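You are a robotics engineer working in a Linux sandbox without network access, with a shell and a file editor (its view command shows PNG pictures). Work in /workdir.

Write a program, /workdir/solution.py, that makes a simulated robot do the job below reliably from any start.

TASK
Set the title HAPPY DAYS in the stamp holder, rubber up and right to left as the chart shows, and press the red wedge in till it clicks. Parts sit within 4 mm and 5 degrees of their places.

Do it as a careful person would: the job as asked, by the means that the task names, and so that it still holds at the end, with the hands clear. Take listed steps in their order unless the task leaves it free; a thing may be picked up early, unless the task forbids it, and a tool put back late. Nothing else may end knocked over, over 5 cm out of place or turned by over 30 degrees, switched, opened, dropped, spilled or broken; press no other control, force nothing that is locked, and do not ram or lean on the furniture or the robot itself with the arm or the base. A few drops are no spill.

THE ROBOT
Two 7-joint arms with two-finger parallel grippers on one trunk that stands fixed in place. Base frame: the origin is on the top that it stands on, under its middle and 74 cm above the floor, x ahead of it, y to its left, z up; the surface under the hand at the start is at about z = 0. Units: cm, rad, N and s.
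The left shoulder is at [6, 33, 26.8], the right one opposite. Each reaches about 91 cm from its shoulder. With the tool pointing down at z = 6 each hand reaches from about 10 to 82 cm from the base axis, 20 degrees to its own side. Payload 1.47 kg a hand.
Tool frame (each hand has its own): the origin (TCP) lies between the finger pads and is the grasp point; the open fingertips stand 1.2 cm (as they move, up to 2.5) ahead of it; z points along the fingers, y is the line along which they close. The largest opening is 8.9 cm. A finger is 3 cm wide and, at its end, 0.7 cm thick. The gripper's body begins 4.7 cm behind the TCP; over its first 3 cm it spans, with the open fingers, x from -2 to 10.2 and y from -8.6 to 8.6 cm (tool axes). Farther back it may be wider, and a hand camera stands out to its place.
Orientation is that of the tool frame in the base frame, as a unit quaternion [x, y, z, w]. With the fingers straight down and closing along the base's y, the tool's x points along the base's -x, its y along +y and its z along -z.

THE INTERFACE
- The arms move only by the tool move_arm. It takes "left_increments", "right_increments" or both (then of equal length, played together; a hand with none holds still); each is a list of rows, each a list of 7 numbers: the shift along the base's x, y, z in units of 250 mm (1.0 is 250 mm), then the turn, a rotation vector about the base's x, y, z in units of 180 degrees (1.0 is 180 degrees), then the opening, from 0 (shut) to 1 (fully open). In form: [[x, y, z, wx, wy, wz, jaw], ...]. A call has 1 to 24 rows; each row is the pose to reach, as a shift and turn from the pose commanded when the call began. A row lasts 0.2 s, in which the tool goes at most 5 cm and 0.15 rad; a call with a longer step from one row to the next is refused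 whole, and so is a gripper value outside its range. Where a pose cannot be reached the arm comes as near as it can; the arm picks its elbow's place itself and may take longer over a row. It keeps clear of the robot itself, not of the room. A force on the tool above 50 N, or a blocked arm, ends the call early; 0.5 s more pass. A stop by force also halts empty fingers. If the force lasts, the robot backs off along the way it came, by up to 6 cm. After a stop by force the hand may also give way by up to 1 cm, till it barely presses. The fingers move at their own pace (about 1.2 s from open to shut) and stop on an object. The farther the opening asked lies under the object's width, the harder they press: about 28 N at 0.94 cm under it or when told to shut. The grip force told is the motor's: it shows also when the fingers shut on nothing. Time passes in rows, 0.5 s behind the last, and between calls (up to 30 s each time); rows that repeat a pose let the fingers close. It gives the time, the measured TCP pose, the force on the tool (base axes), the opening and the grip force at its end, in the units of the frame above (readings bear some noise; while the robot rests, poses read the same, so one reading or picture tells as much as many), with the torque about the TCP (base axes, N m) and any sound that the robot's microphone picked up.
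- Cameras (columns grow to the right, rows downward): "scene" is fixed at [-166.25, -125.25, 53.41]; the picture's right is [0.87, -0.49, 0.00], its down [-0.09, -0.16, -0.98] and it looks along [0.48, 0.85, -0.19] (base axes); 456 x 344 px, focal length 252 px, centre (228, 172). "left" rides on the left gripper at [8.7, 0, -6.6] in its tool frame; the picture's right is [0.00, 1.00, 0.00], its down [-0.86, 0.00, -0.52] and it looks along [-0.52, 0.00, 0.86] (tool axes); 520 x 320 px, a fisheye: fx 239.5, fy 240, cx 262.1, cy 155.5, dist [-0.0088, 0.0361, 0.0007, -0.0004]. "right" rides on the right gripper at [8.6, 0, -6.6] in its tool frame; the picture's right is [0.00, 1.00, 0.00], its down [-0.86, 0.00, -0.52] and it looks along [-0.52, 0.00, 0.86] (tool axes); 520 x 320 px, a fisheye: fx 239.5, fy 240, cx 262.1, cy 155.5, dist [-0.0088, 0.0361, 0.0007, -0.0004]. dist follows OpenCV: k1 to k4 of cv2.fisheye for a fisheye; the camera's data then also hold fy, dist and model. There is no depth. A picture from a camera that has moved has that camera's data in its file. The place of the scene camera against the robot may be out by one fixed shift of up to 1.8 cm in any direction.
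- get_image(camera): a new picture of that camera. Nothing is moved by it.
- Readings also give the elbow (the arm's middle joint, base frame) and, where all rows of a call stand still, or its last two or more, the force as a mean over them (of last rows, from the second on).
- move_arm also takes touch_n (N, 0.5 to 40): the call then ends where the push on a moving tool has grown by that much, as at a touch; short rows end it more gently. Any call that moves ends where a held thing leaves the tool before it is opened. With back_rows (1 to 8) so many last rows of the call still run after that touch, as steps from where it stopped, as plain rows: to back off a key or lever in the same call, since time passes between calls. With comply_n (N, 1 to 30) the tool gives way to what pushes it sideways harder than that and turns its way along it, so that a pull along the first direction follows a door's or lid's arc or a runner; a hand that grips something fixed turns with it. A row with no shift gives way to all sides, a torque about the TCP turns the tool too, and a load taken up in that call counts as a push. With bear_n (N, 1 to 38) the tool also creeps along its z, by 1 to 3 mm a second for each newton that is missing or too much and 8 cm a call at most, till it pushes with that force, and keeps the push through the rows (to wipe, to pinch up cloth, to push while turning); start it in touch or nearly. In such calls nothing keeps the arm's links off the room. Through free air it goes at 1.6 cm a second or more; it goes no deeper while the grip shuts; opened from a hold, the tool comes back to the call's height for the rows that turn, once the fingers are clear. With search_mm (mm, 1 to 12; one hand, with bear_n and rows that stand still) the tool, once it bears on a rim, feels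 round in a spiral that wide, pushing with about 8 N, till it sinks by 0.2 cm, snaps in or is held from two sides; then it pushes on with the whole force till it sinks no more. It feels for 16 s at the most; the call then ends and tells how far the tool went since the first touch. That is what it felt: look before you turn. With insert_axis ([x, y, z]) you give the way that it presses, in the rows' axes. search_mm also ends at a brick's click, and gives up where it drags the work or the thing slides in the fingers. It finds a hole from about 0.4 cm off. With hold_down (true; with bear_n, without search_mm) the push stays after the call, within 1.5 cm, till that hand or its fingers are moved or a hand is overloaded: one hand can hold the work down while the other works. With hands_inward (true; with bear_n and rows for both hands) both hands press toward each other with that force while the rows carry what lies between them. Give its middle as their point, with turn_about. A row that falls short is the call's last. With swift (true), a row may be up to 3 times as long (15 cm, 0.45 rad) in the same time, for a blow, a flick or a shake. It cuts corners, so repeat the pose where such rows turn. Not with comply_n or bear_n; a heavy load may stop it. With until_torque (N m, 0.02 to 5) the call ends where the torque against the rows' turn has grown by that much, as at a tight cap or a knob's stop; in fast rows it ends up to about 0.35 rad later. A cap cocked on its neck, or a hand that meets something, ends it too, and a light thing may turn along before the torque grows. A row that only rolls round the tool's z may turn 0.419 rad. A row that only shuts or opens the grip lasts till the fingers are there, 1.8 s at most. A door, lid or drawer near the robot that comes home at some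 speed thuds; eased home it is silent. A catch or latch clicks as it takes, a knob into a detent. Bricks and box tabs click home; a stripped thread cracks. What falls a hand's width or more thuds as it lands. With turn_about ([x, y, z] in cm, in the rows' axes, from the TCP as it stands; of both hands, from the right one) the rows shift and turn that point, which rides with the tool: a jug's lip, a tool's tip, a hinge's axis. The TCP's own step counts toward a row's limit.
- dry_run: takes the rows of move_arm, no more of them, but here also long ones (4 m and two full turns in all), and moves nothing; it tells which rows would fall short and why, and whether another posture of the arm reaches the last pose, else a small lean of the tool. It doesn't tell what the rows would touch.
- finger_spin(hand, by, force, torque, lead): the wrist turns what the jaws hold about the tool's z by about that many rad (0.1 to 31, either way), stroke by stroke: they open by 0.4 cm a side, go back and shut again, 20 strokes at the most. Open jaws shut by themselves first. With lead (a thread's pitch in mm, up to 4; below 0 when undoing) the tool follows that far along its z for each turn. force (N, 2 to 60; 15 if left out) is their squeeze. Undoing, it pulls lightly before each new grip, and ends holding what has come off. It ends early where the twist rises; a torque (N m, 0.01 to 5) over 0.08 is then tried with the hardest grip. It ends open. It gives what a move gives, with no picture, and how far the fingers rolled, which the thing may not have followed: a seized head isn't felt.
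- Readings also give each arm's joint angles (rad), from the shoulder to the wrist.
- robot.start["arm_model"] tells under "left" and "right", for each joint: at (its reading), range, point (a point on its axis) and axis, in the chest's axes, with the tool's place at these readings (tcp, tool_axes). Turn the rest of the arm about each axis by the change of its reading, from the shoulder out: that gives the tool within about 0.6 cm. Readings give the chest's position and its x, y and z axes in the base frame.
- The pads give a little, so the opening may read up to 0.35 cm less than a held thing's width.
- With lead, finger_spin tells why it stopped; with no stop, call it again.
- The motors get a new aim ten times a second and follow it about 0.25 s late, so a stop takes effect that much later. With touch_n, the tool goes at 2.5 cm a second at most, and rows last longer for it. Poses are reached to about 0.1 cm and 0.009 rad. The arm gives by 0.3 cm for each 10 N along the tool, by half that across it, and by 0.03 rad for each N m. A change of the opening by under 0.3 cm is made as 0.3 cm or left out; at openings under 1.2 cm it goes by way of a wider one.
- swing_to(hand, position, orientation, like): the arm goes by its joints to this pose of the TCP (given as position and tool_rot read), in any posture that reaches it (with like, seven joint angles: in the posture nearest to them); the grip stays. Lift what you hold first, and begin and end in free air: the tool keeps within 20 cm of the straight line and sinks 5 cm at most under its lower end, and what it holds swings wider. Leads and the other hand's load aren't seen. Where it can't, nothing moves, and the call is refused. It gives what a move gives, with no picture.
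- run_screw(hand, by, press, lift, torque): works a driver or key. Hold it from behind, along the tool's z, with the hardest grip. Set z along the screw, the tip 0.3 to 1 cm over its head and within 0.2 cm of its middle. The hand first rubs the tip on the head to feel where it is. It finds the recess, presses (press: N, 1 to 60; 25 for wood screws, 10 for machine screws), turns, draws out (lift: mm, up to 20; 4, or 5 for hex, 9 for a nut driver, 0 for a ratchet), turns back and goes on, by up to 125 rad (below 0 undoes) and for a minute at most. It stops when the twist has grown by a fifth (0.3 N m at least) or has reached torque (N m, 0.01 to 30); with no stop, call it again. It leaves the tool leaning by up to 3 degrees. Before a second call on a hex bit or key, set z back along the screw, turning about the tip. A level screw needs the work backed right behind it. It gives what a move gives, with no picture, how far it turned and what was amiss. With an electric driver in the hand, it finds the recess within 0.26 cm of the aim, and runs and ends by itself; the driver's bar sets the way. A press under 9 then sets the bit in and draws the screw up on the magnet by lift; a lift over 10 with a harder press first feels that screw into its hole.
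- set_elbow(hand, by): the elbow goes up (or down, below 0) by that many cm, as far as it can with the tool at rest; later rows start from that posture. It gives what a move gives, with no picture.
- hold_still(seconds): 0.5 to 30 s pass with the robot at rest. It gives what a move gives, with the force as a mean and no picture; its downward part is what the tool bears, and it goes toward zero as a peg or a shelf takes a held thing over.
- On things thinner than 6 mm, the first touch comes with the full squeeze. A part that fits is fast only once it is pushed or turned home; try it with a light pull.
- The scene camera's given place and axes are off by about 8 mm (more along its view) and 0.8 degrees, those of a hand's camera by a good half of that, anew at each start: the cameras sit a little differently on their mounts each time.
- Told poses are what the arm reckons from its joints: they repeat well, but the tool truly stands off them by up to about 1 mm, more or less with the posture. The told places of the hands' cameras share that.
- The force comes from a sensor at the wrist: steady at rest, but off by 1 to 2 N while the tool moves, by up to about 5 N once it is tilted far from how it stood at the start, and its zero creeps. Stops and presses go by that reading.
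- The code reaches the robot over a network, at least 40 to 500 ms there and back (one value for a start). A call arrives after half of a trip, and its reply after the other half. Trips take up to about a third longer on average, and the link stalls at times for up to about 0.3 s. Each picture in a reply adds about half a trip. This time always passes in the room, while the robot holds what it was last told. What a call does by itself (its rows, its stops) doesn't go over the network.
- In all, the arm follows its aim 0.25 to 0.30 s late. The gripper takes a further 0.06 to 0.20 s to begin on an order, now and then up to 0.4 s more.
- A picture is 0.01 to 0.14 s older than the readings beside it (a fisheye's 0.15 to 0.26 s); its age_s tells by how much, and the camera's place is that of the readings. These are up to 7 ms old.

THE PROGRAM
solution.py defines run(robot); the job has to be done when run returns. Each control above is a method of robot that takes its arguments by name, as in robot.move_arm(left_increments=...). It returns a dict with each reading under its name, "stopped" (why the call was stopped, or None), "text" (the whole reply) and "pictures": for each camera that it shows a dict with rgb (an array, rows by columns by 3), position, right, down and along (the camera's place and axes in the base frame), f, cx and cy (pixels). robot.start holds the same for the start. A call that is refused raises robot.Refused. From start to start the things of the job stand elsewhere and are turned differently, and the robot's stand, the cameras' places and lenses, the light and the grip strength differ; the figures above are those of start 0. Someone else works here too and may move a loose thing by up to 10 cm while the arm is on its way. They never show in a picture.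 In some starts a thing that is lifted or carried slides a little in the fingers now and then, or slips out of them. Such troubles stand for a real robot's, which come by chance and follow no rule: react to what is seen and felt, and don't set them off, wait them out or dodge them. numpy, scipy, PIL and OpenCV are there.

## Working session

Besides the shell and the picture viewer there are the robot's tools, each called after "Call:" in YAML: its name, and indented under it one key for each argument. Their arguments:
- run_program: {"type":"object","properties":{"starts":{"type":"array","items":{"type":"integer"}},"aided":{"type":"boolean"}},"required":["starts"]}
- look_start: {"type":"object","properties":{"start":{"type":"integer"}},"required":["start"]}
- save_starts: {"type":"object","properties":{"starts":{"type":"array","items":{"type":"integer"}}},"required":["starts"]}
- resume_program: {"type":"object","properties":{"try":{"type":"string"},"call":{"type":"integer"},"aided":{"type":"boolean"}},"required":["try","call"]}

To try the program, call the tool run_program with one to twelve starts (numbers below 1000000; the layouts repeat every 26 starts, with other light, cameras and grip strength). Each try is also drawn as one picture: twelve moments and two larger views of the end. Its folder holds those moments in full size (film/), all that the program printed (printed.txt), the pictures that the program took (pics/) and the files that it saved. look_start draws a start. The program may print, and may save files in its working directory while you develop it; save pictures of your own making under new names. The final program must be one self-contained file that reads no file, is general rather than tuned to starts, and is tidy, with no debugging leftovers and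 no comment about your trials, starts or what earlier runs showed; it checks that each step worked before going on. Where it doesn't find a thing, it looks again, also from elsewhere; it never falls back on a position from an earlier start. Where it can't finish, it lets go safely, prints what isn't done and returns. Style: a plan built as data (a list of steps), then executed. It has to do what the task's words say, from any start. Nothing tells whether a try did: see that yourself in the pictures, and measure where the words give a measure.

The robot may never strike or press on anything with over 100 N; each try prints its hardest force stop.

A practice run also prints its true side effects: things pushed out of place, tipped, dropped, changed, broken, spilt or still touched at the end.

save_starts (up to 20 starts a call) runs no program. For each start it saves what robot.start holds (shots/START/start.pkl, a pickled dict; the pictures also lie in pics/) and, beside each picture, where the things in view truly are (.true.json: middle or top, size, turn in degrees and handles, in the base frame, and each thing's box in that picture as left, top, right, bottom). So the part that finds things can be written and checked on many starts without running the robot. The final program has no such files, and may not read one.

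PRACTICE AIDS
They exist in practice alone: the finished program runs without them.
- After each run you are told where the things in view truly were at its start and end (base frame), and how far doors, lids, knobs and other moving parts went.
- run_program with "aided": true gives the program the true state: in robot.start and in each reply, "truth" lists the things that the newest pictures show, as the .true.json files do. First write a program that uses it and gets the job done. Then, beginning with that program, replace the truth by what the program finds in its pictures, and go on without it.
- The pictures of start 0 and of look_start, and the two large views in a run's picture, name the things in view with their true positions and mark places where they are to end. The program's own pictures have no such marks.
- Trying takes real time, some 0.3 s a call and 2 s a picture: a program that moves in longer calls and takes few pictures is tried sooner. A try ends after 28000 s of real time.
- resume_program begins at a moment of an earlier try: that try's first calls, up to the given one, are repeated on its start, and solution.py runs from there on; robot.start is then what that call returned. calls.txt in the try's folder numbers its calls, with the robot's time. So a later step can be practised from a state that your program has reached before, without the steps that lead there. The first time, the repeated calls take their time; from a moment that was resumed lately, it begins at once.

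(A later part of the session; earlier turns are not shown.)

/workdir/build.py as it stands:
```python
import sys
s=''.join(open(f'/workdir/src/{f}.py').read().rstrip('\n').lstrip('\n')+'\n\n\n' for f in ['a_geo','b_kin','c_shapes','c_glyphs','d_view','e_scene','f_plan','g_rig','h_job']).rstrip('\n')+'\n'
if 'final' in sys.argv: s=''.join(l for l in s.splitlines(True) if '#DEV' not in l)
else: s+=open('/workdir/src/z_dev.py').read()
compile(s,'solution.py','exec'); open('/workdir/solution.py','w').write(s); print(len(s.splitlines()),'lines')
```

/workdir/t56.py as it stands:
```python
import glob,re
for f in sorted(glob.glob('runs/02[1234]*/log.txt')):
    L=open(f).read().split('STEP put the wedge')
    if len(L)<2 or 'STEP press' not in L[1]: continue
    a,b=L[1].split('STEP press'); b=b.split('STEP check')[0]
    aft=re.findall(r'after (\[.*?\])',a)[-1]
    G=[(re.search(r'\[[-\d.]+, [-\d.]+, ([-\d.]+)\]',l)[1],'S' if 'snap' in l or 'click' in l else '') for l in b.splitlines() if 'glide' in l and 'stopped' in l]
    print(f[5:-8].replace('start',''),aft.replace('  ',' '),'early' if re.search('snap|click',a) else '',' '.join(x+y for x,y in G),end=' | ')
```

View /workdir/runs/026_start163/film.png

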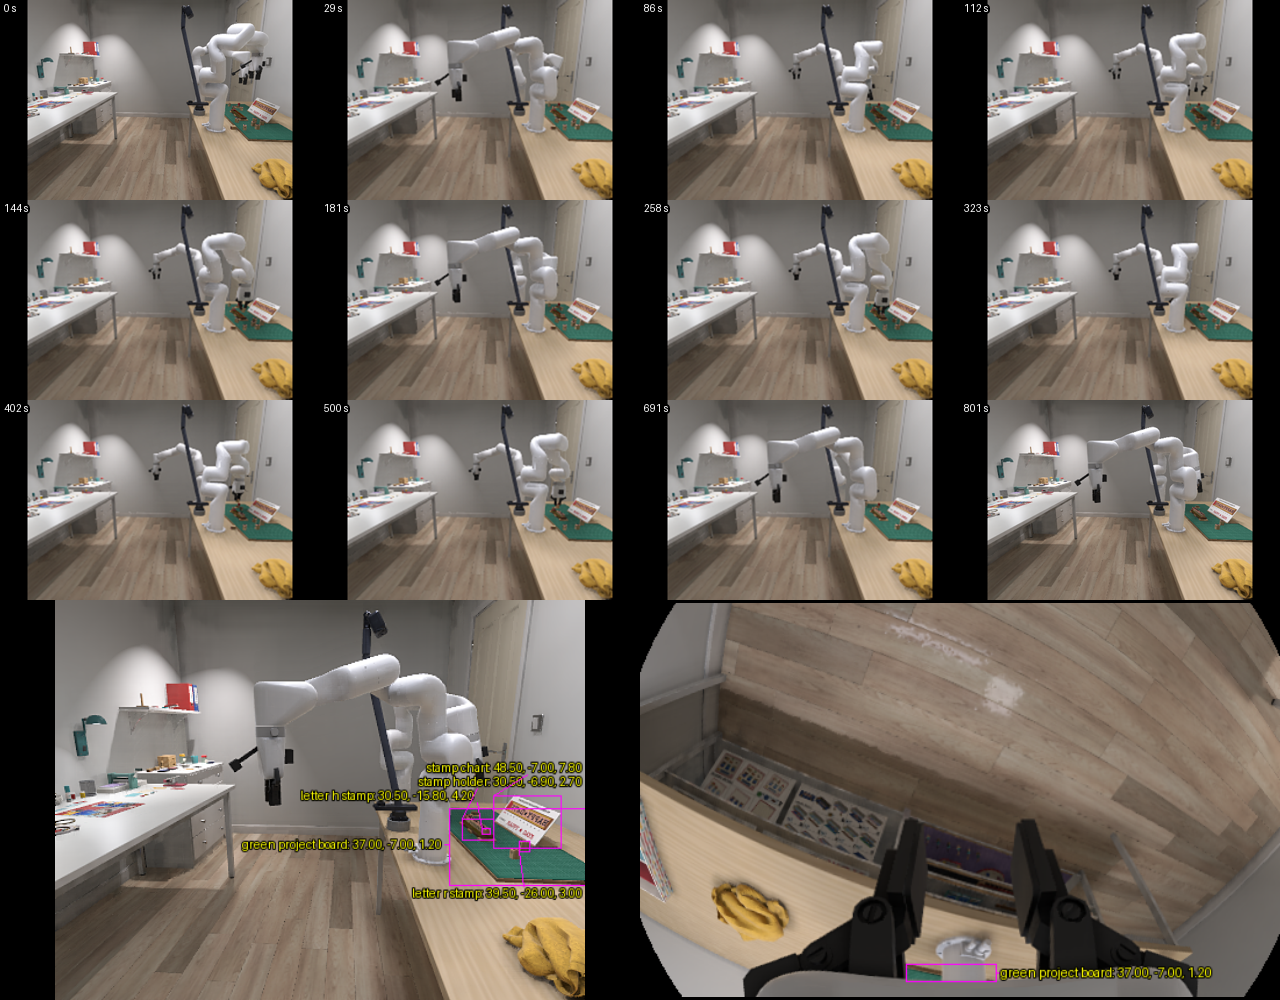

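```bash
cd /workdir && sed -i 's/02\[1234\]/026/' t56.py && python3 t56.py; echo; python3 build.py final; grep -n "^# ---" solution.py; sed -n 60,420p solution.py | cut -c1-125
```

```text
1904 lines
27:# ---------------------------------------------------------------- geometry
184:# -------------------------------------------------------------- kinematics
242:# ------------------------------------------------------------ known shapes
383:# ---------------------------------------------------------------- pictures
577:# ----------------------------------------------------------------- letters
699:# ------------------------------------------------------ finding the stamps
748:# ---------------------------------------------------- finding the fixtures
799:# ------------------------------------------------------- finding the parts
1099:# ---------------------------------------------------------------- planning
1358:# --------------------------------------------------------------- the robot
1487:# ----------------------------------------------------------------- the job
    return float(np.degrees(np.arctan2(v[1], v[0])))


def unit(v):
    return v / np.maximum(np.linalg.norm(v, axis=-1, keepdims=True), 1e-12)


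def tool_rot(yaw, pitch=0.0):
    """Fingers down, the camera looking toward yaw; pitch raises the camera's side."""
    return turn("z", yaw) @ np.diag([-1.0, 1.0, -1.0]) @ turn("y", pitch)


def tipped_up(rot, side):
    """A turn tipped by the least angle that makes one of its own directions point up."""
    now = rot @ side
    return rotvec(unit(np.cross(now, UP)) * np.arccos(np.clip(now[2], -1, 1))) @ rot


def squared(rot):
    axis = np.abs(rot[2]).argmax()
    return tipped_up(rot, np.eye(3)[axis] * np.sign(rot[2, axis]))


def corners(low, high):
    return np.array(list(itertools.product(*zip(low, high))), float)


def carry(poses, points):
    """Points (n, 3) under each of the poses (k, 4, 4): (k, n, 3)."""
    return points @ poses[:, :3, :3].transpose(0, 2, 1) + poses[:, None, :3, 3]


def nudged(t, twists):
    """A pose under each twist: a shift and a turn about its own origin, in base axes."""
    out = np.repeat(t[None], len(twists), 0)
    out[:, :3, :3] = Rotation.from_rotvec(twists[:, 3:]).as_matrix() @ t[:3, :3]
    out[:, :3, 3] += twists[:, :3]
    return out


def free_moves(cm, degrees):
    return np.diag([cm] * 3 + [np.radians(degrees)] * 3)


def flat_moves(cm, degrees):
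    return free_moves(cm, degrees)[[0, 1, 5]]


def lattice(*axes):
    return np.stack(np.meshgrid(*axes, indexing="ij"), -1).reshape(-1, len(axes))


def polish(score, start, moves, rounds=7):
    """Climb a score of poses from start along the given twists; gives the pose and its score."""
    n = len(moves)
    probes = lattice(*[(0.0, -1.0, 1.0)] * n)
    probes = probes[np.abs(probes).sum(1) <= 2]
    i, j = np.triu_indices(n)
    solver = np.linalg.pinv(np.c_[probes, probes[:, i] * probes[:, j], np.ones(len(probes))])
    here, size, best = start, 1.0, (start, -np.inf)
    for _ in range(rounds):
        poses = nudged(here, size * probes @ moves)
        values = score(poses)
        top = int(np.argmax(values))
        if values[top] > best[1]:
            best = poses[top], float(values[top])
        terms = solver @ values
        curve = np.zeros((n, n))
        curve[i, j] = terms[n:-1]
        curve += curve.T
        here = best[0]
        if np.linalg.eigvalsh(curve)[-1] < -1e-9 and values[top] >= best[1]:
            step = -np.linalg.solve(curve, terms[:n])
            length = np.abs(step).max()
            here = nudged(poses[0], (size * step * min(1.0, 2.0 / (length + 1e-9)) @ moves)[None])[0]
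            size *= 0.5 if length < 1 else 1.0
        elif top == 0 or values[top] < best[1]:
            size *= 0.5
        if size < 0.1:
            break
    return best


def best(fits):
    return max(fits, key=lambda fit: fit[1], default=(None, -np.inf))


def comb(score, start, reach, step, yaws, tries=1):
    """The best of level shifts and turns of a pose, after polishing the most promising ones."""
    span = np.arange(-reach, reach + 1e-6, step)
    poses = nudged(start, lattice(span, span, [0], [0], [0], np.radians(yaws)))
    moves = flat_moves(step / 2, (yaws[1] - yaws[0]) / 3)
    return best(polish(score, t, moves, 5) for t in poses[np.argsort(-score(poses))[:tries]])


def apart(a, b):
    """The level distance between two points."""
    return float(np.hypot(a[0] - b[0], a[1] - b[1]))


def alike(a, b, cm, rad):
    """Whether two poses are within a level distance and an angle of each other."""
    return apart(a[:3, 3], b[:3, 3]) < cm and np.linalg.norm(angle_of(a[:3, :3] @ b[:3, :3].T)) < rad


def pierced(eye, points, frame, half):
    """Which lines of sight from an eye to points pass through a box."""
    back = inv(frame)
    start = apply(back, eye)
    run = apply(back, points) - start + 1e-9
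    a, b = (-half - start) / run, (half - start) / run
    return np.maximum(np.minimum(a, b).max(-1), 0) < np.minimum(np.maximum(a, b).min(-1), 1)


def solve(misses, start, step=0.01):
    """Least squares that shrugs off outliers."""
    def slopes(x):
        here = misses(x)
        return np.array([(misses(x + d) - here) / step for d in np.eye(len(x)) * step]).T

    rough = least_squares(misses, start, slopes, loss="soft_l1", max_nfev=15).x
    return least_squares(misses, rough, slopes, loss="cauchy", max_nfev=15).x


# -------------------------------------------------------------- kinematics

ROLL_LIMIT = 2.84


class Arm:
    """The joint chain of one arm, for choosing postures with the elbow up."""

    def __init__(self, model, chest):
        self.at = np.array(model["at"])
        self.range = np.array(model["range"])
        self.points = apply(chest, model["point"])
        self.axes = unit(np.array(model["axis"]) @ chest[:3, :3].T)
        self.tool = chest @ pose(model["tcp"], Rotation.from_matrix(np.array(model["tool_axes"]).T).as_matrix())
        self.shoulder = self.points[0]

    def forward(self, q):
        rot, shift = np.eye(3), np.zeros(3)
        points, axes = np.empty((7, 3)), np.empty((7, 3))
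        for i in range(7):
            points[i], axes[i] = rot @ self.points[i] + shift, rot @ self.axes[i]
            rot = rot @ rotvec(self.axes[i] * (q[i] - self.at[i]))
            shift = points[i] - rot @ self.points[i]
        return pose(shift, rot) @ self.tool, points, axes

    def solve(self, target, seed):
        """Joint angles for a tool pose, with the upper arm's twist kept as in seed."""
        q, free = np.array(seed, float), [0, 1, 3, 4, 5, 6]
        for _ in range(40):
            tool, points, axes = self.forward(q)
            miss = np.r_[(target[:3, 3] - tool[:3, 3]) / 30, cv2.Rodrigues(target[:3, :3] @ tool[:3, :3].T)[0][:, 0]]
            if np.abs(miss).max() < 5e-4:
                return q
            jac = np.vstack([np.cross(axes, tool[:3, 3] - points).T / 30, axes.T])[:, free]
            step = np.linalg.solve(jac.T @ jac + 1e-4 * np.eye(6), jac.T @ miss)
            q[free] += step * min(1.0, 0.4 / np.abs(step).max())
        return None

    def margin(self, q):
        return float(np.minimum(q - self.range[:, 0], self.range[:, 1] - q).min())

    def postures(self, target):
        """Postures that reach a pose, the most natural one first."""
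        seed = np.array([0.0, 0.0, 0.0, 1.9, 0.0, 1.24, 0.0])
        wrist = target[:3, 3] - 24 * target[:3, 2]
        swing = heading(wrist - self.shoulder) - heading(self.forward(seed)[0][:3, 3] - self.shoulder)
        seed[0] = np.radians(swing) * np.sign(self.axes[0, 2])
        tool, _, axes = self.forward(seed)
        seed[6] = np.radians(heading(target[:3, 1]) - heading(tool[:3, 1])) * np.sign(axes[6, 2])
        for twist in (0.0, 0.35, -0.35, 0.7, -0.7):
            seed[2] = twist
            q = self.solve(target, seed)
            if q is not None:
                q[[4, 6]] = (q[[4, 6]] + np.pi) % (2 * np.pi) - np.pi
                if self.margin(q) > 0.12 and abs(q[6]) < ROLL_LIMIT:
                    yield q


# ------------------------------------------------------------ known shapes
# A thing's own frame: x along the row toward its start, y toward the letters' heads, z up.
# Parts have their origin in the middle, fixtures on the mat under their middle.

STAMP = np.array([1.8, 2.4, 3.3])
WEDGE = np.array([1.2, 2.3, 3.1])
WEDGE_PROFILE = ((0.3, -1.52), (0.55, -0.4), (0.55, 1.52), (-0.55, 1.52), (-0.55, -0.4), (-0.3, -1.52))
FACE_Z = 1.6
MAT_Z, FLOOR_Z = 1.4, 2.55
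CHANNEL_HALF = np.array([9.75, 1.28])
HALF_TURN, END_FOR_END = pose(rot=turn("z", 180)), pose(rot=turn("x", 180))

OPEN = 8.9
PAD_HALF = 1.5
CAMERA_AT = np.array([8.65, 0.0, -6.6])
CAMERA_ALONG = np.array([-0.517, 0.0, 0.856])


def both_sides(axis, *boxes):
    """Boxes (low, high) together with their mirror images along an axis."""
    flip = np.where(np.arange(3) == axis, -1, 1)
    return [np.sort(np.multiply(box, sign), 0) for sign in (1, flip) for box in boxes]


FIXTURES = {
    "board": [((-42, -16.5, -MAT_Z), (42, 16.5, 0))],
    "holder": both_sides(0, ((9.75, -2.05, 0), (10.95, 2.05, 2.6)), ((8.9, -2.9, 0), (11.8, 2.9, 0.9)))
    + both_sides(1, ((-9.75, 1.3, 0), (9.75, 1.78, 2.6)), ((-2, 2.1, 0), (2, 2.9, 0.9)))
    + [((-9.75, -1.3, 0), (9.75, 1.3, FLOOR_Z - MAT_Z))],
    "chart": [((-16, -4.2, 0), (16, 4.2, 0.5))],
    "stand": [((-2, -1.8, 0), (2, 1.8, 0.4))] + both_sides(0, ((0.65, -1.4, 0), (1.25, 1.4, 1.8))),
}
CHART_CARD = pose((0, 0.09, 6.55), turn("x", 60.5)), np.array([16, 6.95, 0.2])


def tip_ahead(opening):
    """How far the fingertips stand ahead of the TCP: they ride on links 5.5 cm long."""
    return float(np.sqrt(5.5 ** 2 - (opening / 2 - 0.9) ** 2) - 3.0)


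def finger_boxes(opening):
    """Tip, blade, knuckle and link of both fingers as (low, high) corners in the tool frame."""
    pad, tip = opening / 2, tip_ahead(opening)
    return both_sides(1, ((-1.5, pad, tip - 0.8), (1.5, pad + 0.72, tip)),
                      ((-1.6, pad, tip - 4.0), (1.6, pad + 1.4, tip - 0.8)),
                      ((-1.7, pad, tip - 5.4), (1.7, pad + 2.4, tip - 4.0)),
                      ((-1.9, 1.0, tip - 8.5), (1.9, pad + 3.8, tip - 5.4)))


def solid(t, low, high):
    """A box in the frame t as (its own frame, half its size)."""
    return t @ pose(np.add(low, high) / 2), np.subtract(high, low) / 2


def fixture_solids(fixtures):
    card = fixtures["chart"] @ CHART_CARD[0], CHART_CARD[1]
    return [card] + [solid(t, *box) for name, t in fixtures.items() for box in FIXTURES[name]]


def distances(points, solids, most=2.0):
    """How far each point is outside the nearest box, up to most; below 0 inside."""
    out = np.full(len(points), most)
    low, high = points.min(0) - most, points.max(0) + most
    for frame, half in solids:
        reach = np.abs(frame[:3, :3]) @ half
        if (frame[:3, 3] + reach > low).all() and (frame[:3, 3] - reach < high).all():
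            beyond = np.abs(frame[:3, :3].T @ (points - frame[:3, 3]).T) - half[:, None]
            out = np.minimum(out, np.sqrt((np.maximum(beyond, 0) ** 2).sum(0)) + np.minimum(beyond.max(0), 0))
    return out


@dataclass(eq=False)
class Part:
    """A stamp, named by its letter or "?", or the wedge."""

    name: str
    pose: np.ndarray
    sure: bool = True  # it is known which end is its top
    checked: bool = False  # it has been seen well enough to be gripped
    lead: float = 0.0  # how much better its letter has fitted this way round than after a half turn

    @property
    def size(self):
        return WEDGE if self.name == "wedge" else STAMP

    @property
    def at(self):
        return self.pose[:3, 3]

    @property
    def solid(self):
        return self.pose, self.size / 2

    @property
    def corners(self):
        return apply(self.pose, corners(-self.size / 2, self.size / 2))

    @property
    def upright(self):
        return self.pose[2, 2] > 0.85

    def add_lead(self, lead):
        """Weigh one more sighting of its way round, and turn the pose if the sum speaks against it."""
        total = self.lead + lead
        self.pose, self.lead = self.pose if total >= 0 else self.pose @ HALF_TURN, abs(total)


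# The inked outlines of the rubber faces as x y pairs in 0.1 mm; "/" begins a hole.
OUTLINES = {
    "H": "30 16 30 50 14 56 14 83 79 83 79 56 61 50 61 -50 79 -56 79 -83 14 -83 14 -56 30 -50 30 -14 -30 -14 "
         "-30 -50 -14 -56 -14 -83 -79 -83 -79 -56 -61 -50 -61 50 -79 56 -79 83 -14 83 -14 56 -30 50 -30 16",
    "A": "-8 85 -16 73 -61 -43 -66 -49 -77 -52 -77 -81 -22 -81 -17 -73 -17 -57 -24 -48 -24 -42 -8 -36 15 -37 24 "
         "-42 16 -59 19 -81 73 -81 77 -75 77 -57 73 -52 64 -49 57 -38 24 47 27 53 41 60 40 80 31 86 / 0 20 11 0 9 "
         "-6 1 -9 -11 -5 -7 13",
    "P": "-50 73 -68 53 -72 34 -70 15 -63 -1 -44 -18 -21 -25 4 -27 12 -32 14 -42 11 -48 -9 -57 -9 -77 -1 -81 63 "
         "-80 67 -73 66 -59 52 -48 49 -38 50 42 54 51 66 57 66 78 56 83 -5 84 -36 80 / -25 48 -11 54 4 54 11 50 14 "
         "43 14 15 10 6 -14 4 -28 12 -34 32",
    "Y": "-76 83 -77 54 -65 51 -59 45 -19 -21 -21 -50 -44 -57 -43 -82 -32 -85 35 -83 38 -59 33 -54 22 -53 16 -49 "
         "15 -20 56 44 63 51 75 55 74 80 69 83 14 83 10 74 10 59 16 44 4 24 -6 18 -23 46 -15 57 -17 81",
    "*": "3 70 -5 66 -14 44 -24 31 -69 21 -68 15 -38 -17 -44 -57 -42 -64 -35 -63 -2 -46 10 -49 35 -63 42 -63 44 "
         "-53 39 -17 71 17 66 23 27 29 19 38",
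    "D": "-56 64 -68 48 -77 31 -77 -27 -61 -53 -45 -68 -19 -78 12 -81 73 -79 77 -71 75 -57 62 -50 58 -42 58 45 64 "
         "54 76 62 77 74 73 81 64 84 -11 83 -38 76 / 6 55 19 53 24 46 24 -43 19 -51 11 -52 -13 -50 -28 -41 -38 -26 "
         "-42 -9 -39 23 -34 36 -20 49",
    "S": "-40 73 -48 67 -53 56 -53 38 -48 31 -30 29 -18 47 -3 52 15 48 21 35 9 21 -31 11 -53 -4 -60 -20 -61 -40 "
         "-53 -61 -37 -75 -13 -83 26 -81 51 -73 59 -60 58 -43 51 -30 34 -31 21 -51 6 -55 -16 -51 -23 -41 -23 -33 "
         "-17 -22 -9 -16 37 -3 53 9 59 29 53 55 38 71 11 80 -14 80",
    "B": "-55 70 -65 55 -66 41 -63 29 -51 15 -49 8 -65 -7 -72 -26 -70 -46 -62 -63 -46 -75 -26 -80 62 -81 73 -76 77 "
         "-71 76 -61 60 -51 54 -40 53 37 56 50 74 62 76 72 74 78 65 83 -18 83 -42 78 / -29 -19 -13 -11 13 -12 18 "
         "-24 16 -48 7 -52 -22 -48 -32 -35 / -24 47 -10 54 12 53 17 42 16 22 8 17 -6 17 -19 21 -27 32",
    "O": "-15 83 -43 73 -65 51 -77 23 -76 -21 -63 -50 -43 -71 -18 -80 10 -81 38 -71 59 -51 73 -15 73 15 58 52 41 "
         "71 11 83 / -13 52 12 51 22 46 34 31 39 17 40 0 36 -23 26 -40 11 -50 -8 -51 -28 -44 -39 -31 -44 -15 -45 6 "
         "-39 31 -28 45",
    "R": "-52 71 -65 53 -68 30 -63 12 -43 -8 -41 -15 -56 -45 -65 -51 -77 -53 -77 -79 -37 -78 -29 -70 -6 -26 4 -19 "
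         "14 -22 17 -37 14 -47 0 -57 -1 -71 3 -78 36 -81 70 -79 73 -75 73 -60 68 -53 57 -49 54 -40 53 28 56 51 72 "
         "60 71 80 58 84 -14 84 -33 81 / -21 52 4 56 16 51 18 24 13 11 -11 11 -24 18 -29 29 -29 41",
    "V": "-76 83 -77 56 -64 49 -59 42 -13 -77 -5 -83 8 -82 18 -68 61 45 77 54 77 81 68 84 20 84 16 81 14 59 22 48 "
         "22 40 4 -10 -3 -17 -9 -11 -27 41 -26 48 -17 61 -19 80 -27 84",
}


# ---------------------------------------------------------------- pictures

class View:
    """One picture of a hand camera, with the place that it was taken from."""

    def __init__(self, picture, hand, tool, opening, mount=None):
        self.hand, self.tool, self.opening = hand, tool, opening
        self.rgb = np.asarray(picture["rgb"], np.float32)
        self.focal = np.array([picture["f"], picture.get("fy", picture["f"])], np.float32)
        self.centre = np.array([picture["cx"], picture["cy"]], np.float32)
        self.dist = [float(k) for k in picture["dist"]] if picture.get("model") == "fisheye" else None
        axes = np.array([picture["right"], picture["down"], picture["along"]]).T
        self.told = pose(picture["position"], Rotation.from_matrix(axes).as_matrix())
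        self.screens = []
        self.remount(mount)

    def remount(self, mount):
        """Use a correction of the camera's told place, and mask the gripper out."""
        self.camera = self.told if mount is None else self.told @ mount
        self.eye = self.camera[:3, 3]
        hidden = np.zeros(self.rgb.shape[:2], np.uint8)
        for low, high in finger_boxes(self.opening):
            outline = cv2.convexHull(self.project(apply(self.tool, corners(low, high))))
            cv2.fillConvexPoly(hidden, np.round(outline).astype(np.int32), 1)
        grow = 25 if mount is None else 5
        hidden = cv2.dilate(hidden, np.ones((grow, grow), np.uint8))
        hidden[-16:] = 1
        if self.dist:
            rows, cols = np.indices(hidden.shape)
            hidden[np.hypot(cols - self.centre[0], rows - self.centre[1]) > 1.06 * self.focal[0]] = 1
        self.clear = 1 - hidden.astype(np.float32)

    def project(self, points, camera=None):
        camera = self.camera if camera is None else camera
        local = ((points - camera[:3, 3]) @ camera[:3, :3]).astype(np.float32)
        if self.dist is None:
            scale = 1 / np.maximum(local[..., 2], 1e-3)
        else:Traceback (most recent call last):
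  File "/workdir/t56.py", line 6, in <module>
    aft=re.findall(r'after (\[.*?\])',a)[-1]
        ~~~~~~~~~~~~~~~~~~~~~~~~~~~~~~~~^^^^
IndexError: list index out of range
```

```bash
cd /workdir && sed -i "s/^    aft=.*/    aft=''/" t56.py && python3 t56.py; echo; grep -n -i -E "open\(|pickle|truth|log\(|#DEV|start [0-9]|trial|import os|import sys|earlier" solution.py | head; grep -n "print(" solution.py; sed -n 699,1098p solution.py | cut -c1-125
```

```text
026_157   8.29 8.23S | 026_159   8.31 8.26S | 026_163   8.24 8.13S | 026_165   8.28 8.18S | 026_166   8.3 8.22S | 026_170   8.29 8.2S | 026_172   8.22 8.11S | 026_174   8.28 8.22S | 026_175   8.26 8.17S | 026_178   8.22 8.2S | 026_180   8.27 8.18S | 026_181   8.27 8.27 8.15S | 
656:    pad = np.log(colours[shade >= np.percentile(shade, 70)].mean(0))
657:    dark = np.log(colours[shade <= np.percentile(shade, 15)].mean(0))
936:    return min(np.median([np.log(view.sample(view.red, apply(t, half)) + 8).std() for view in views])
947:        hue = [np.median(np.log(view.sample(view.smooth, at) + 3) @ (1, -2, 1)) for at in (end, wood)]
966:    image = np.log(view.sample(view.smooth, points) + 8)
1337:    def in_the_open(self, hand, q):
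1475:            postures[1:1] = [bench.in_the_open(hand, q) for q in postures]
1625:                print(f"{name}: {trouble}")
1902:            print(f"Stopped: {trouble}. Not done: " + "; ".join(aim for aim, _, _ in PLAN[number:]))
# ------------------------------------------------------ finding the stamps

LEVELS = (0.0, MAT_Z)


def letter_tracks(views, within):
    """Sightings (view, letter, pose, score) of upright stamps, grouped by stamp."""
    def gap(a, b):
        return min(np.linalg.norm(slid_to(a[0], a[2], z)[:3, 3] - slid_to(b[0], b[2], z)[:3, 3])
                   for z in np.add(LEVELS, STAMP[2] / 2))

    tracks = []
    seen = [(view, *hit) for view in views for hit in spot_letters(view, MAT_Z + STAMP[2] - 0.4)]
    for hit in sorted(seen, key=lambda hit: -hit[3]):
        same = [track for track in tracks if track[0][1] == hit[1] and gap(track[0], hit) < within]
        if not same:
            tracks.append([hit])
        elif all(hit[0] is not other[0] for other in same[0]):
            same[0].append(hit)
    return tracks


def fit_mounts(views):
    """How each camera truly sits on its hand, from stamps seen from many sides; None if too few show."""
    tracks = [track for track in letter_tracks(views, 1.7) if len(track) >= 3]
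    levels = np.add(LEVELS, STAMP[2] / 2 + FACE_Z)
    places = np.array([track[0][2][:3, 3] + FACE_Z * UP for track in tracks])
    seen = []
    for view in views:
        hits = [(k, hit[2][:3, 3] + FACE_Z * UP) for k, track in enumerate(tracks) for hit in track if hit[0] is view]
        if hits:
            seen.append((view, [k for k, _ in hits], view.project(np.array([p for _, p in hits]))))
    if any(sum(len(ks) >= 2 for view, ks, _ in seen if view.hand == hand) < 4 for hand in HANDS):
        return None

    def mounts(x):
        return {hand: pose(m[:3], rotvec(np.radians(m[3:]))) for hand, m in zip(HANDS, x[:12].reshape(2, 6))}

    def misses(x, heights, firm):
        mount, at = mounts(x), x[12:].reshape(-1, 3)
        off = [(view.project(at[ks], view.told @ mount[view.hand]) - pixels).ravel() / 0.5 for view, ks, pixels in seen]
        return np.concatenate(off + [x[:12] / 0.7, (at[:, 2] - heights) / firm])

    x = solve(lambda x: misses(x, levels[1], 1.0), np.r_[np.zeros(12), places.ravel()])
    heights = levels[np.abs(x[14::3, None] - levels).argmin(1)]
    x = solve(lambda x: misses(x, heights, 0.04), x)
    return mounts(x)


# ---------------------------------------------------- finding the fixtures

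@lru_cache(maxsize=None)
def fixture_edges(name):
    if name == "board":
        return Edges(box_lines((-41.8, -16.3, -1), (41.8, 16.3, 0), top_only=True), 2.0)
    lines = [line for box in FIXTURES[name] for line in box_lines(*box, top_only=True)]
    if name == "chart":
        frame, half = CHART_CARD
        lines += [(*apply(frame, line[:2]), UP, UP) for line in box_lines(-half, half, top_only=True)]
    return Edges(lines, 0.6)


def find_fixtures(views):
    """Poses of the board and of what stands on it, from where the green mat shows; None if one is missing."""
    plan = Plan((-5, -75), (75, 75), 0.2)
    ground = plan.at(MAT_Z)
    green, count = np.zeros((2, *ground.shape[:2]), np.float32)
    for view in views:
        seen = view.sees(ground) & (np.linalg.norm(plan.xy - view.eye[:2], axis=2) < 1.5 * view.eye[2])
        green += seen * view.sample(view.green, ground)
        count += seen
    green /= np.maximum(count, 1)
    patches = ndimage.label(cv2.morphologyEx(green, cv2.MORPH_OPEN, plan.disc(1.0)) > 0.5)[0]
    sizes = np.bincount(patches.ravel(), minlength=2)[1:]
    if sizes.max() * plan.step ** 2 < 1000:
        return None
    box = cv2.boxPoints(cv2.minAreaRect(plan.xy[patches == 1 + sizes.argmax()].astype(np.float32)))
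    side = max(box[1] - box[0], box[2] - box[1], key=np.linalg.norm)
    board = pose((*box.mean(0), MAT_Z), turn("z", heading(-side * np.sign(side[1]))))

    def fitted(name, start):
        return comb(lambda p: fixture_edges(name).score(views, p), start, 0.8, 0.2, (-1.0, 0.0, 1.0))

    found = {"board": fitted("board", board)[0]}
    local = Plan(*FIXTURES["board"][0], plan.step)
    places = apply(found["board"], local.at(0))
    covered = 1 - ndimage.map_coordinates(green, np.moveaxis((places[..., :2] - plan.low) / plan.step, -1, 0), order=1)
    for name in ("holder", "chart", "stand"):
        inner = np.round(np.ptp(np.reshape(FIXTURES[name], (-1, 3)), axis=0)[:2] / plan.step).astype(int) | 1
        sums = [ndimage.uniform_filter(covered, size, mode="constant", cval=0.7) * size.prod()
                for size in (inner, inner + 12)]
        contrast = sums[0] / inner.prod() - (sums[1] - sums[0]) / ((inner + 12).prod() - inner.prod())
        fits = [fitted(name, pose(places[peak], found["board"][:3, :3]))
                for peak in local.peaks(contrast, 0.7 * contrast.max(), 3)[:4]]
        if not fits:
            return None
        found[name] = max(fits, key=lambda fit: fit[1])[0]
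    return found


# ------------------------------------------------------- finding the parts

ATTITUDES = (np.eye(3), turn("x", 90), turn("y", 90))
LINE_YAWS = np.arange(0, 180, 10)


def floors(fixtures, point):
    """The heights on which something near a point may rest."""
    def inside(name, half):
        return float((half - np.abs(apply(inv(fixtures[name]), point)[:2])).min())

    on_board = inside("board", FIXTURES["board"][0][1][:2])
    levels = [(0.0, on_board < 1.5), (MAT_Z, on_board > -1.5), (FLOOR_Z, inside("holder", CHANNEL_HALF) > -1.2),
              (MAT_Z + 0.4, inside("stand", (2, 1.8)) > -0.5)]
    return [z for z, near in levels if near]


def resting(size, point, rot, floor):
    return pose((point[0], point[1], floor + np.abs(rot[2]) @ size / 2), rot)


def nearest_views(views, point, most):
    ball = point + corners((-1, -1, -0.7), (1, 1, 0.7))
    showing = [view for view in views if view.sees(ball).mean() > 0.8]
    return sorted(showing, key=lambda view: np.linalg.norm(view.eye - point))[:most]


def stamp_score(views, letter, t):
    """A score for poses near t from a stamp's rubber and edges."""
    sights, near = RUBBER.sights(views, t), nearest_views(views, t[:3, 3], 4)
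    return lambda poses: RUBBER.score(sights, letter, poses) + 0.6 * STAMP_EDGES.score(near, poses)


def lead_of(views, part):
    """How much better a stamp's letter fits as the stamp is thought to stand than after a half turn."""
    score = partial(RUBBER.score, RUBBER.sights(views, part.pose), part.name)
    t = polish(score, part.pose, flat_moves(0.08, 3), 4)[0]
    fits = [polish(score, way, flat_moves(0.04, 2))[1] for way in (t, t @ HALF_TURN)]
    return fits[0] - fits[1]


def read_stamp(views, t):
    """The letter that best explains a block's face: (match, lead over the next letter, letter, pose)."""
    sights, readings = RUBBER.sights(views, t), []
    for way in (t, t @ HALF_TURN):
        poses = nudged(way, lattice(*[np.linspace(-0.2, 0.2, 5)] * 2, [0], [0], [0], [0]))
        readings += [(RUBBER.match(sights, letter, poses), letter, way) for letter in LETTERS]
    match, letter, way = max(readings, key=lambda reading: reading[0])
    return match, match - max(reading[0] for reading in readings if reading[1] != letter), letter, way


def upright_stamps(views, fixtures):
    found = []
    for track in letter_tracks(views, 0.9):
        view, letter, t, _ = track[0]
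        starts = {floor: slid_to(view, t, floor + STAMP[2] / 2) for floor in (*LEVELS, FLOOR_Z)}
        t = best(polish(stamp_score(views, letter, start), start, flat_moves(0.06, 3), 4)
                 for floor, start in starts.items() if floor in floors(fixtures, start[:3, 3]))[0]
        if t is None or overlaps(Part(letter, t), fixture_solids(fixtures), 0.4):
            continue
        outline = STAMP_EDGES.score(nearest_views(views, t[:3, 3] + UP, 4), t[None])[0]
        match, _, letter, t = read_stamp(views, t)
        if match > 0.78 and outline > 0.2 and match + outline > 1.1:
            part = Part(letter, t)
            part.add_lead(lead_of(views, part))
            part.checked = part.lead > 0.015
            found.append((match + outline, part))
    return thinned(found)


def overlaps(part, solids, by=0.22):
    core = apply(part.pose, lattice(*[np.linspace(-1, 1, 6)] * 3) * (part.size / 2 - by))
    return distances(core, solids, 0.5).min() < 0


def thinned(scored, kept=()):
    """Parts by falling score, without those that would overlap a better or a kept one."""
    parts = list(kept)
    for _, part in sorted(scored, key=lambda pair: -pair[0]):
        if not overlaps(part, [other.solid for other in parts]):
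            parts.append(part)
    return parts[len(kept):]


def laid_out(views, fixtures, plan, height, layer):
    """Points at a height over what they would rest on, and a layer of the pictures there as a mean over the views."""
    on_board = (np.abs(apply(inv(fixtures["board"]), plan.at(0))[..., :2]) < FIXTURES["board"][0][1][:2]).all(2)
    in_holder = (np.abs(apply(inv(fixtures["holder"]), plan.at(0))[..., :2]) < CHANNEL_HALF + 0.4).all(2)
    points = plan.at(height + np.where(in_holder, FLOOR_Z, MAT_Z * on_board))
    total, count = 0.0, 1e-4
    for view in views:
        reach = np.linalg.norm(points - view.eye, axis=2).astype(np.float32)
        weight = (view.sees(points) & (reach < 1.8 * view.eye[2])) / reach ** 2
        total, count = total + weight * layer(view, points), count + weight
    return points, total / count


def leaning(score, t):
    """A resting pose, or a tilted one near it where that scores clearly better; with its score."""
    free, value = polish(score, t, free_moves(0.08, 4), 10)
    tilted = (t[2, :3] @ free[2, :3]) < np.cos(np.radians(6))
    return best([(t, score(t[None])[0]), (free, tilted * value / 1.15)])


def tumbled(score, point):
    """Fits (pose, score) of any attitude near a point, by ever finer scattering about the best so far."""
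    random = np.random.default_rng(0)
    kept = [pose(point, rot) for rot in Rotation.from_quat(random.normal(size=(200, 4))).as_matrix()]
    for spread, keep in ((1.0, 100), (0.5, 40), (0.3, 15), (0.2, 4)):
        swarms = np.array([nudged(t, spread * random.normal(size=(100, 6)) @ free_moves(0.4, 14)) for t in kept])
        values = np.array([score(swarm) for swarm in swarms])
        kept = [swarms[k, values[k].argmax()] for k in np.argsort(-values.max(1))[:keep]]
    return [polish(score, way, free_moves(0.08, 4), 10) for t in kept for way in (t, t @ END_FOR_END)]


def warmth(view, points):
    return view.sample(view.warm, points)


def block_score(views, poses):
    """How much each pose looks like a stamp's block: edges where it has them, and no mat or metal inside."""
    inside = carry(poses, corners(-0.3 * STAMP, 0.3 * STAMP))
    wooden = np.mean([warmth(view, inside) for view in views], axis=(0, 2))
    return STAMP_EDGES.score(views, poses) * np.minimum(1, 1.15 * wooden)


def stands_out(score, t):
    """What a score loses when the pose slides along the level axis of its own that costs least."""
    slides = [sign * 0.7 * t[:3, axis] for axis in np.argsort(np.abs(t[2, :3]))[:2] for sign in (1, -1)]
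    return score(t[None])[0] - score(np.array([shifted(t, by) for by in slides])).reshape(2, 2).mean(1).max()


def blotchiness(views, t):
    """How much the brightness varies over the plainer half of a block's upper face."""
    top = np.abs(t[2, :3]).argmax()
    face = lattice(*[[np.sign(t[2, k]) / 2] if k == top else np.linspace(-0.34, 0.34, 7) for k in range(3)]) * STAMP
    halves = [face] if top == 2 else [face[sign * face[:, 2] > 0.2] for sign in (1, -1)]
    return min(np.median([np.log(view.sample(view.red, apply(t, half)) + 8).std() for view in views])
               for half in halves)


def end_pinkness(views, t):
    """How much redder, against yellow, a block's rubber end is than its wood."""
    end = apply(t, lattice((-0.5, 0, 0.5), (-0.8, -0.4, 0, 0.4, 0.8), [FACE_Z]))
    top = t[2, :3] * (np.abs(t[2, :3]) @ STAMP / 2)
    wood = apply(t, top + lattice([0], [0], (-0.9, -0.6, -0.3, 0.0, 0.3, 0.6, 0.9)))
    total, count = 0.0, 15.0
    for view, weight, _ in RUBBER.sights(views, t):
        hue = [np.median(np.log(view.sample(view.smooth, at) + 3) @ (1, -2, 1)) for at in (end, wood)]
        total, count = total + weight * np.clip((hue[0] - hue[1] - 0.06) / 0.12, -1, 1), count + weight
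    return total / count


def fallen_stamp(views, t):
    """A block as a part: its rubber end by colour and print, its letter where that can be read."""
    ends = (t, t @ END_FOR_END)
    on_end = abs(t[2, 2]) > 0.85
    pink = [end[2, 2] if on_end else end_pinkness(views, end) for end in ends]
    t = ends[np.argmax(pink)]
    match, lead, letter, way = read_stamp(views, t)
    if match > 0.85 and lead > 0.025:
        return Part(letter, polish(stamp_score(views, letter, way), way, free_moves(0.08, 3), 10)[0] if on_end else way)
    return Part("?", t @ END_FOR_END if on_end else t, np.ptp(pink) > 0.6)


def line_strengths(view, points):
    """How strongly a view shows a line through each point of a plan, for each of LINE_YAWS."""
    image = np.log(view.sample(view.smooth, points) + 8)
    gx, gy = (cv2.Scharr(image, -1, *order) / 32 for order in ((0, 1), (1, 0)))
    even, odd = (gy * gy - gx * gx).sum(2), -2 * (gx * gy).sum(2)
    twice = np.radians(2 * LINE_YAWS, dtype=np.float32)[:, None, None]
    strength = np.sqrt(np.maximum(even * np.cos(twice) + odd * np.sin(twice) - 0.7 * np.hypot(even, odd), 0))
    return strength / (strength + 0.06)


def block_guesses(views, fixtures, plan):
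    """Poses at which the outline of a block's upper face shows, with wood inside: (strength, pose)."""
    span = np.arange(-2.4, 2.41, plan.step)
    for rot in ATTITUDES:
        size = np.abs(rot) @ STAMP
        points, lines = laid_out(views, fixtures, plan, size[2], line_strengths)
        wooden = laid_out(views, fixtures, plan, size[2], warmth)[1]
        outlines = np.ones_like(lines)
        for (k, yaw), axis in itertools.product(enumerate(LINE_YAWS), (0, 1)):
            off = np.abs(lattice(span, span) @ turn("z", yaw)[:2, :2]) - size[:2] / 2
            sides = ((off[:, axis] < -0.1) * np.maximum(plan.step - np.abs(off[:, 1 - axis]), 0)).reshape(len(span), -1)
            outlines[k] *= cv2.filter2D(lines[(k + axis * len(lines) // 2) % len(lines)], -1, sides / sides.sum())
        strength = np.sqrt(outlines.max(0).clip(0)) * cv2.blur(wooden, plan.disc(1.5).shape) ** 2
        for peak in plan.peaks(strength, 0.2, 0.7):
            yaw = LINE_YAWS[outlines[:, peak[0], peak[1]].argmax()]
            yield strength[peak], pose(points[peak] - size[2] / 2 * UP, turn("z", yaw) @ rot)


def lumps(views, fixtures, known, plan, colour, radius):
    """The middles of unexplained spaces about the holder that show a colour in every view, the largest first."""
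    axes = np.arange(-14, 14, 0.2), np.arange(-5.5, 5.5, 0.2), np.arange(0, 8, 0.2)
    points = apply(fixtures["holder"], lattice(*axes))
    free = distances(points, fixture_solids(fixtures) + [part.solid for part in known], 0.1) > 0
    points = points.reshape(*map(len, axes), 3)
    seen = np.array([view.sees(points) for view in views])
    votes = (seen & [colour(view, points) > 0.5 for view in views]).sum(0)
    filled = np.pad((votes >= np.maximum(2, 0.85 * seen.sum(0))) & free.reshape(votes.shape), 1)
    depth = ndimage.gaussian_filter(ndimage.distance_transform_edt(filled, 0.2), 1)[1:-1, 1:-1, 1:-1]
    peaks = (depth == ndimage.maximum_filter(depth, 11)) & (depth > radius)
    return list(filter(plan.covers, points[peaks][np.argsort(-depth[peaks])]))


def fallen_stamps(views, fixtures, known, plan):
    """Blocks of a stamp's size besides the known parts: flat anywhere on a plan, or askew on the holder."""
    solids, found = fixture_solids(fixtures) + [part.solid for part in known], []
    flat = [t for _, t in sorted(block_guesses(views, fixtures, plan), key=lambda guess: -guess[0])
            if not overlaps(Part("?", t), solids, 0.55)][:30]
    askew = [pose(point) for point in lumps(views, fixtures, known, plan, warmth, 0.65)[:6]]
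    for number, t in enumerate(flat + askew):
        near = nearest_views(views, t[:3, 3], 4)
        if len(near) < 2:
            continue
        score = partial(block_score, near)
        t, value = comb(score, t, 0.3, 0.15, (-6.0, 0.0, 6.0)) if number < len(flat) else best(tumbled(score, t[:3, 3]))
        margin = stands_out(score, t)
        if value > 0.3 and margin > 0.1:
            part = fallen_stamp(views, leaning(score, t)[0])
            if margin > 0.04 + 2 * blotchiness(near, t) or part.upright:
                found.append((value if number < len(flat) else value / 1.15, part))
    return thinned([(value, part) for value, part in found if not overlaps(part, solids)])


def redness(view, points):
    return view.sample(view.crimson, points)


def wedge_score(views):
    return lambda poses: WEDGE_EDGES.red_outline(views, poses) + WEDGE_EDGES.score(views, poses)


def wedge_top_score(view, poses):
    top = carry(poses, lattice((-0.3, 0.3), (-0.8, 0, 0.8), [WEDGE[2] / 2]))
    return WEDGE_TOP.score([view], poses) * redness(view, top).mean(1)


def find_wedge(views, fixtures, plan):
    """The wedge in a list, or an empty list."""
    points, hints = laid_out(views, fixtures, plan, 1.2,
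                             lambda view, at: cv2.blur(redness(view, at), plan.disc(1.0).shape))
    hints[(np.abs(apply(inv(fixtures["holder"]), points)[..., :2] - (-10.6, 0)) < (1.1, 2.6)).all(2)] = 0
    rots, fits = [way for rot in ATTITUDES for way in (rot, rot @ END_FOR_END[:3, :3])], []
    for peak in plan.peaks(hints, 0.4, 2.0)[:3]:
        near = nearest_views(views, points[peak], 4)
        if len(near) >= 2:
            score = wedge_score(near)
            for rot, floor in itertools.product(rots, floors(fixtures, points[peak])):
                start = resting(WEDGE, points[peak], rot, floor)
                fits.append(leaning(score, comb(score, start, 1.0, 0.25, np.arange(0, 180, 12), 3)[0]))
    for point in lumps(views, fixtures, [], plan, redness, 0.35)[:2]:
        near = nearest_views(views, point, 4)
        if len(near) >= 2:
            fits += [(t, value / 1.15) for t, value in tumbled(wedge_score(near), point)]
    fits = [fit for fit in fits if not overlaps(Part("wedge", fit[0]), fixture_solids(fixtures))]
    t, value = best(fits)
    if value < 0.7:
        return []
    rival = max([fit[1] for fit in fits if fit[0][:3, 2] @ t[:3, 2] < 0.7], default=0)
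    return [Part("wedge", t, value - rival > 0.03)]


def confirmed(view, part):
    """The pose of a resting part if one view shows it about where it is thought to be, else None."""
    lettered = part.upright and part.name in OUTLINES
    if lettered:
        sights = RUBBER.sights([view], part.pose)
        score, least = partial(RUBBER.score, sights, part.name), 0.78
    elif part.name == "wedge":
        score, least = (partial(wedge_top_score, view), 0.3) if part.upright else (wedge_score([view]), 0.7)
    else:
        score, least = partial(block_score, [view]), 0.25
    t, value = comb(score, part.pose, 0.45, 0.15, (-6.0, 0.0, 6.0))
    if value < least or lettered and read_stamp([view], t)[2] != part.name:
        return None
    return t


def held_pose(view, part):
    """Where a part sits between the fingers, given that it can only have sunk and swivelled there."""
    t = part.pose
    if part.name == "wedge":
        score = wedge_score([view])
    else:
        sights = RUBBER.sights([view], t, masked=False)

        def score(poses):
            return RUBBER.score(sights, part.name, poses) + 0.7 * STAMP_EDGES.score([view], poses)

    across = view.tool[:3, 1]
    twists = np.array([(*-UP, 0, 0, 0), (*across, 0, 0, 0), (0, 0, 0, *np.radians(across))])
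    poses = nudged(t, lattice(np.arange(-0.6, 1.3, 0.08), (-0.1, 0, 0.1), np.arange(-30, 31, 5)) @ twists)
    near, far = (polish(score, start, twists * [[0.06], [0.04], [2]]) for start in (t, poses[score(poses).argmax()]))
    t, value = far if far[1] > near[1] + 0.1 else near
    return shifted(t, across * (across @ (part.at - t[:3, 3]))), value
```

```bash
cd /workdir && python3 build.py final && md5sum solution.py && cp solution.py solution_final_a.py && tail -12 solution.py
```

```text
1904 lines
57d20d2a154b93cddfc70190ccbba8e6  solution.py
]


def run(robot):
    job = Job(robot)
    for number, (_, step, arguments) in enumerate(PLAN):
        try:
            step(job, *arguments)
        except (Unfinished, Setback, robot.Refused) as trouble:
            print(f"Stopped: {trouble}. Not done: " + "; ".join(aim for aim, _, _ in PLAN[number:]))
            break
    job.withdraw()
```

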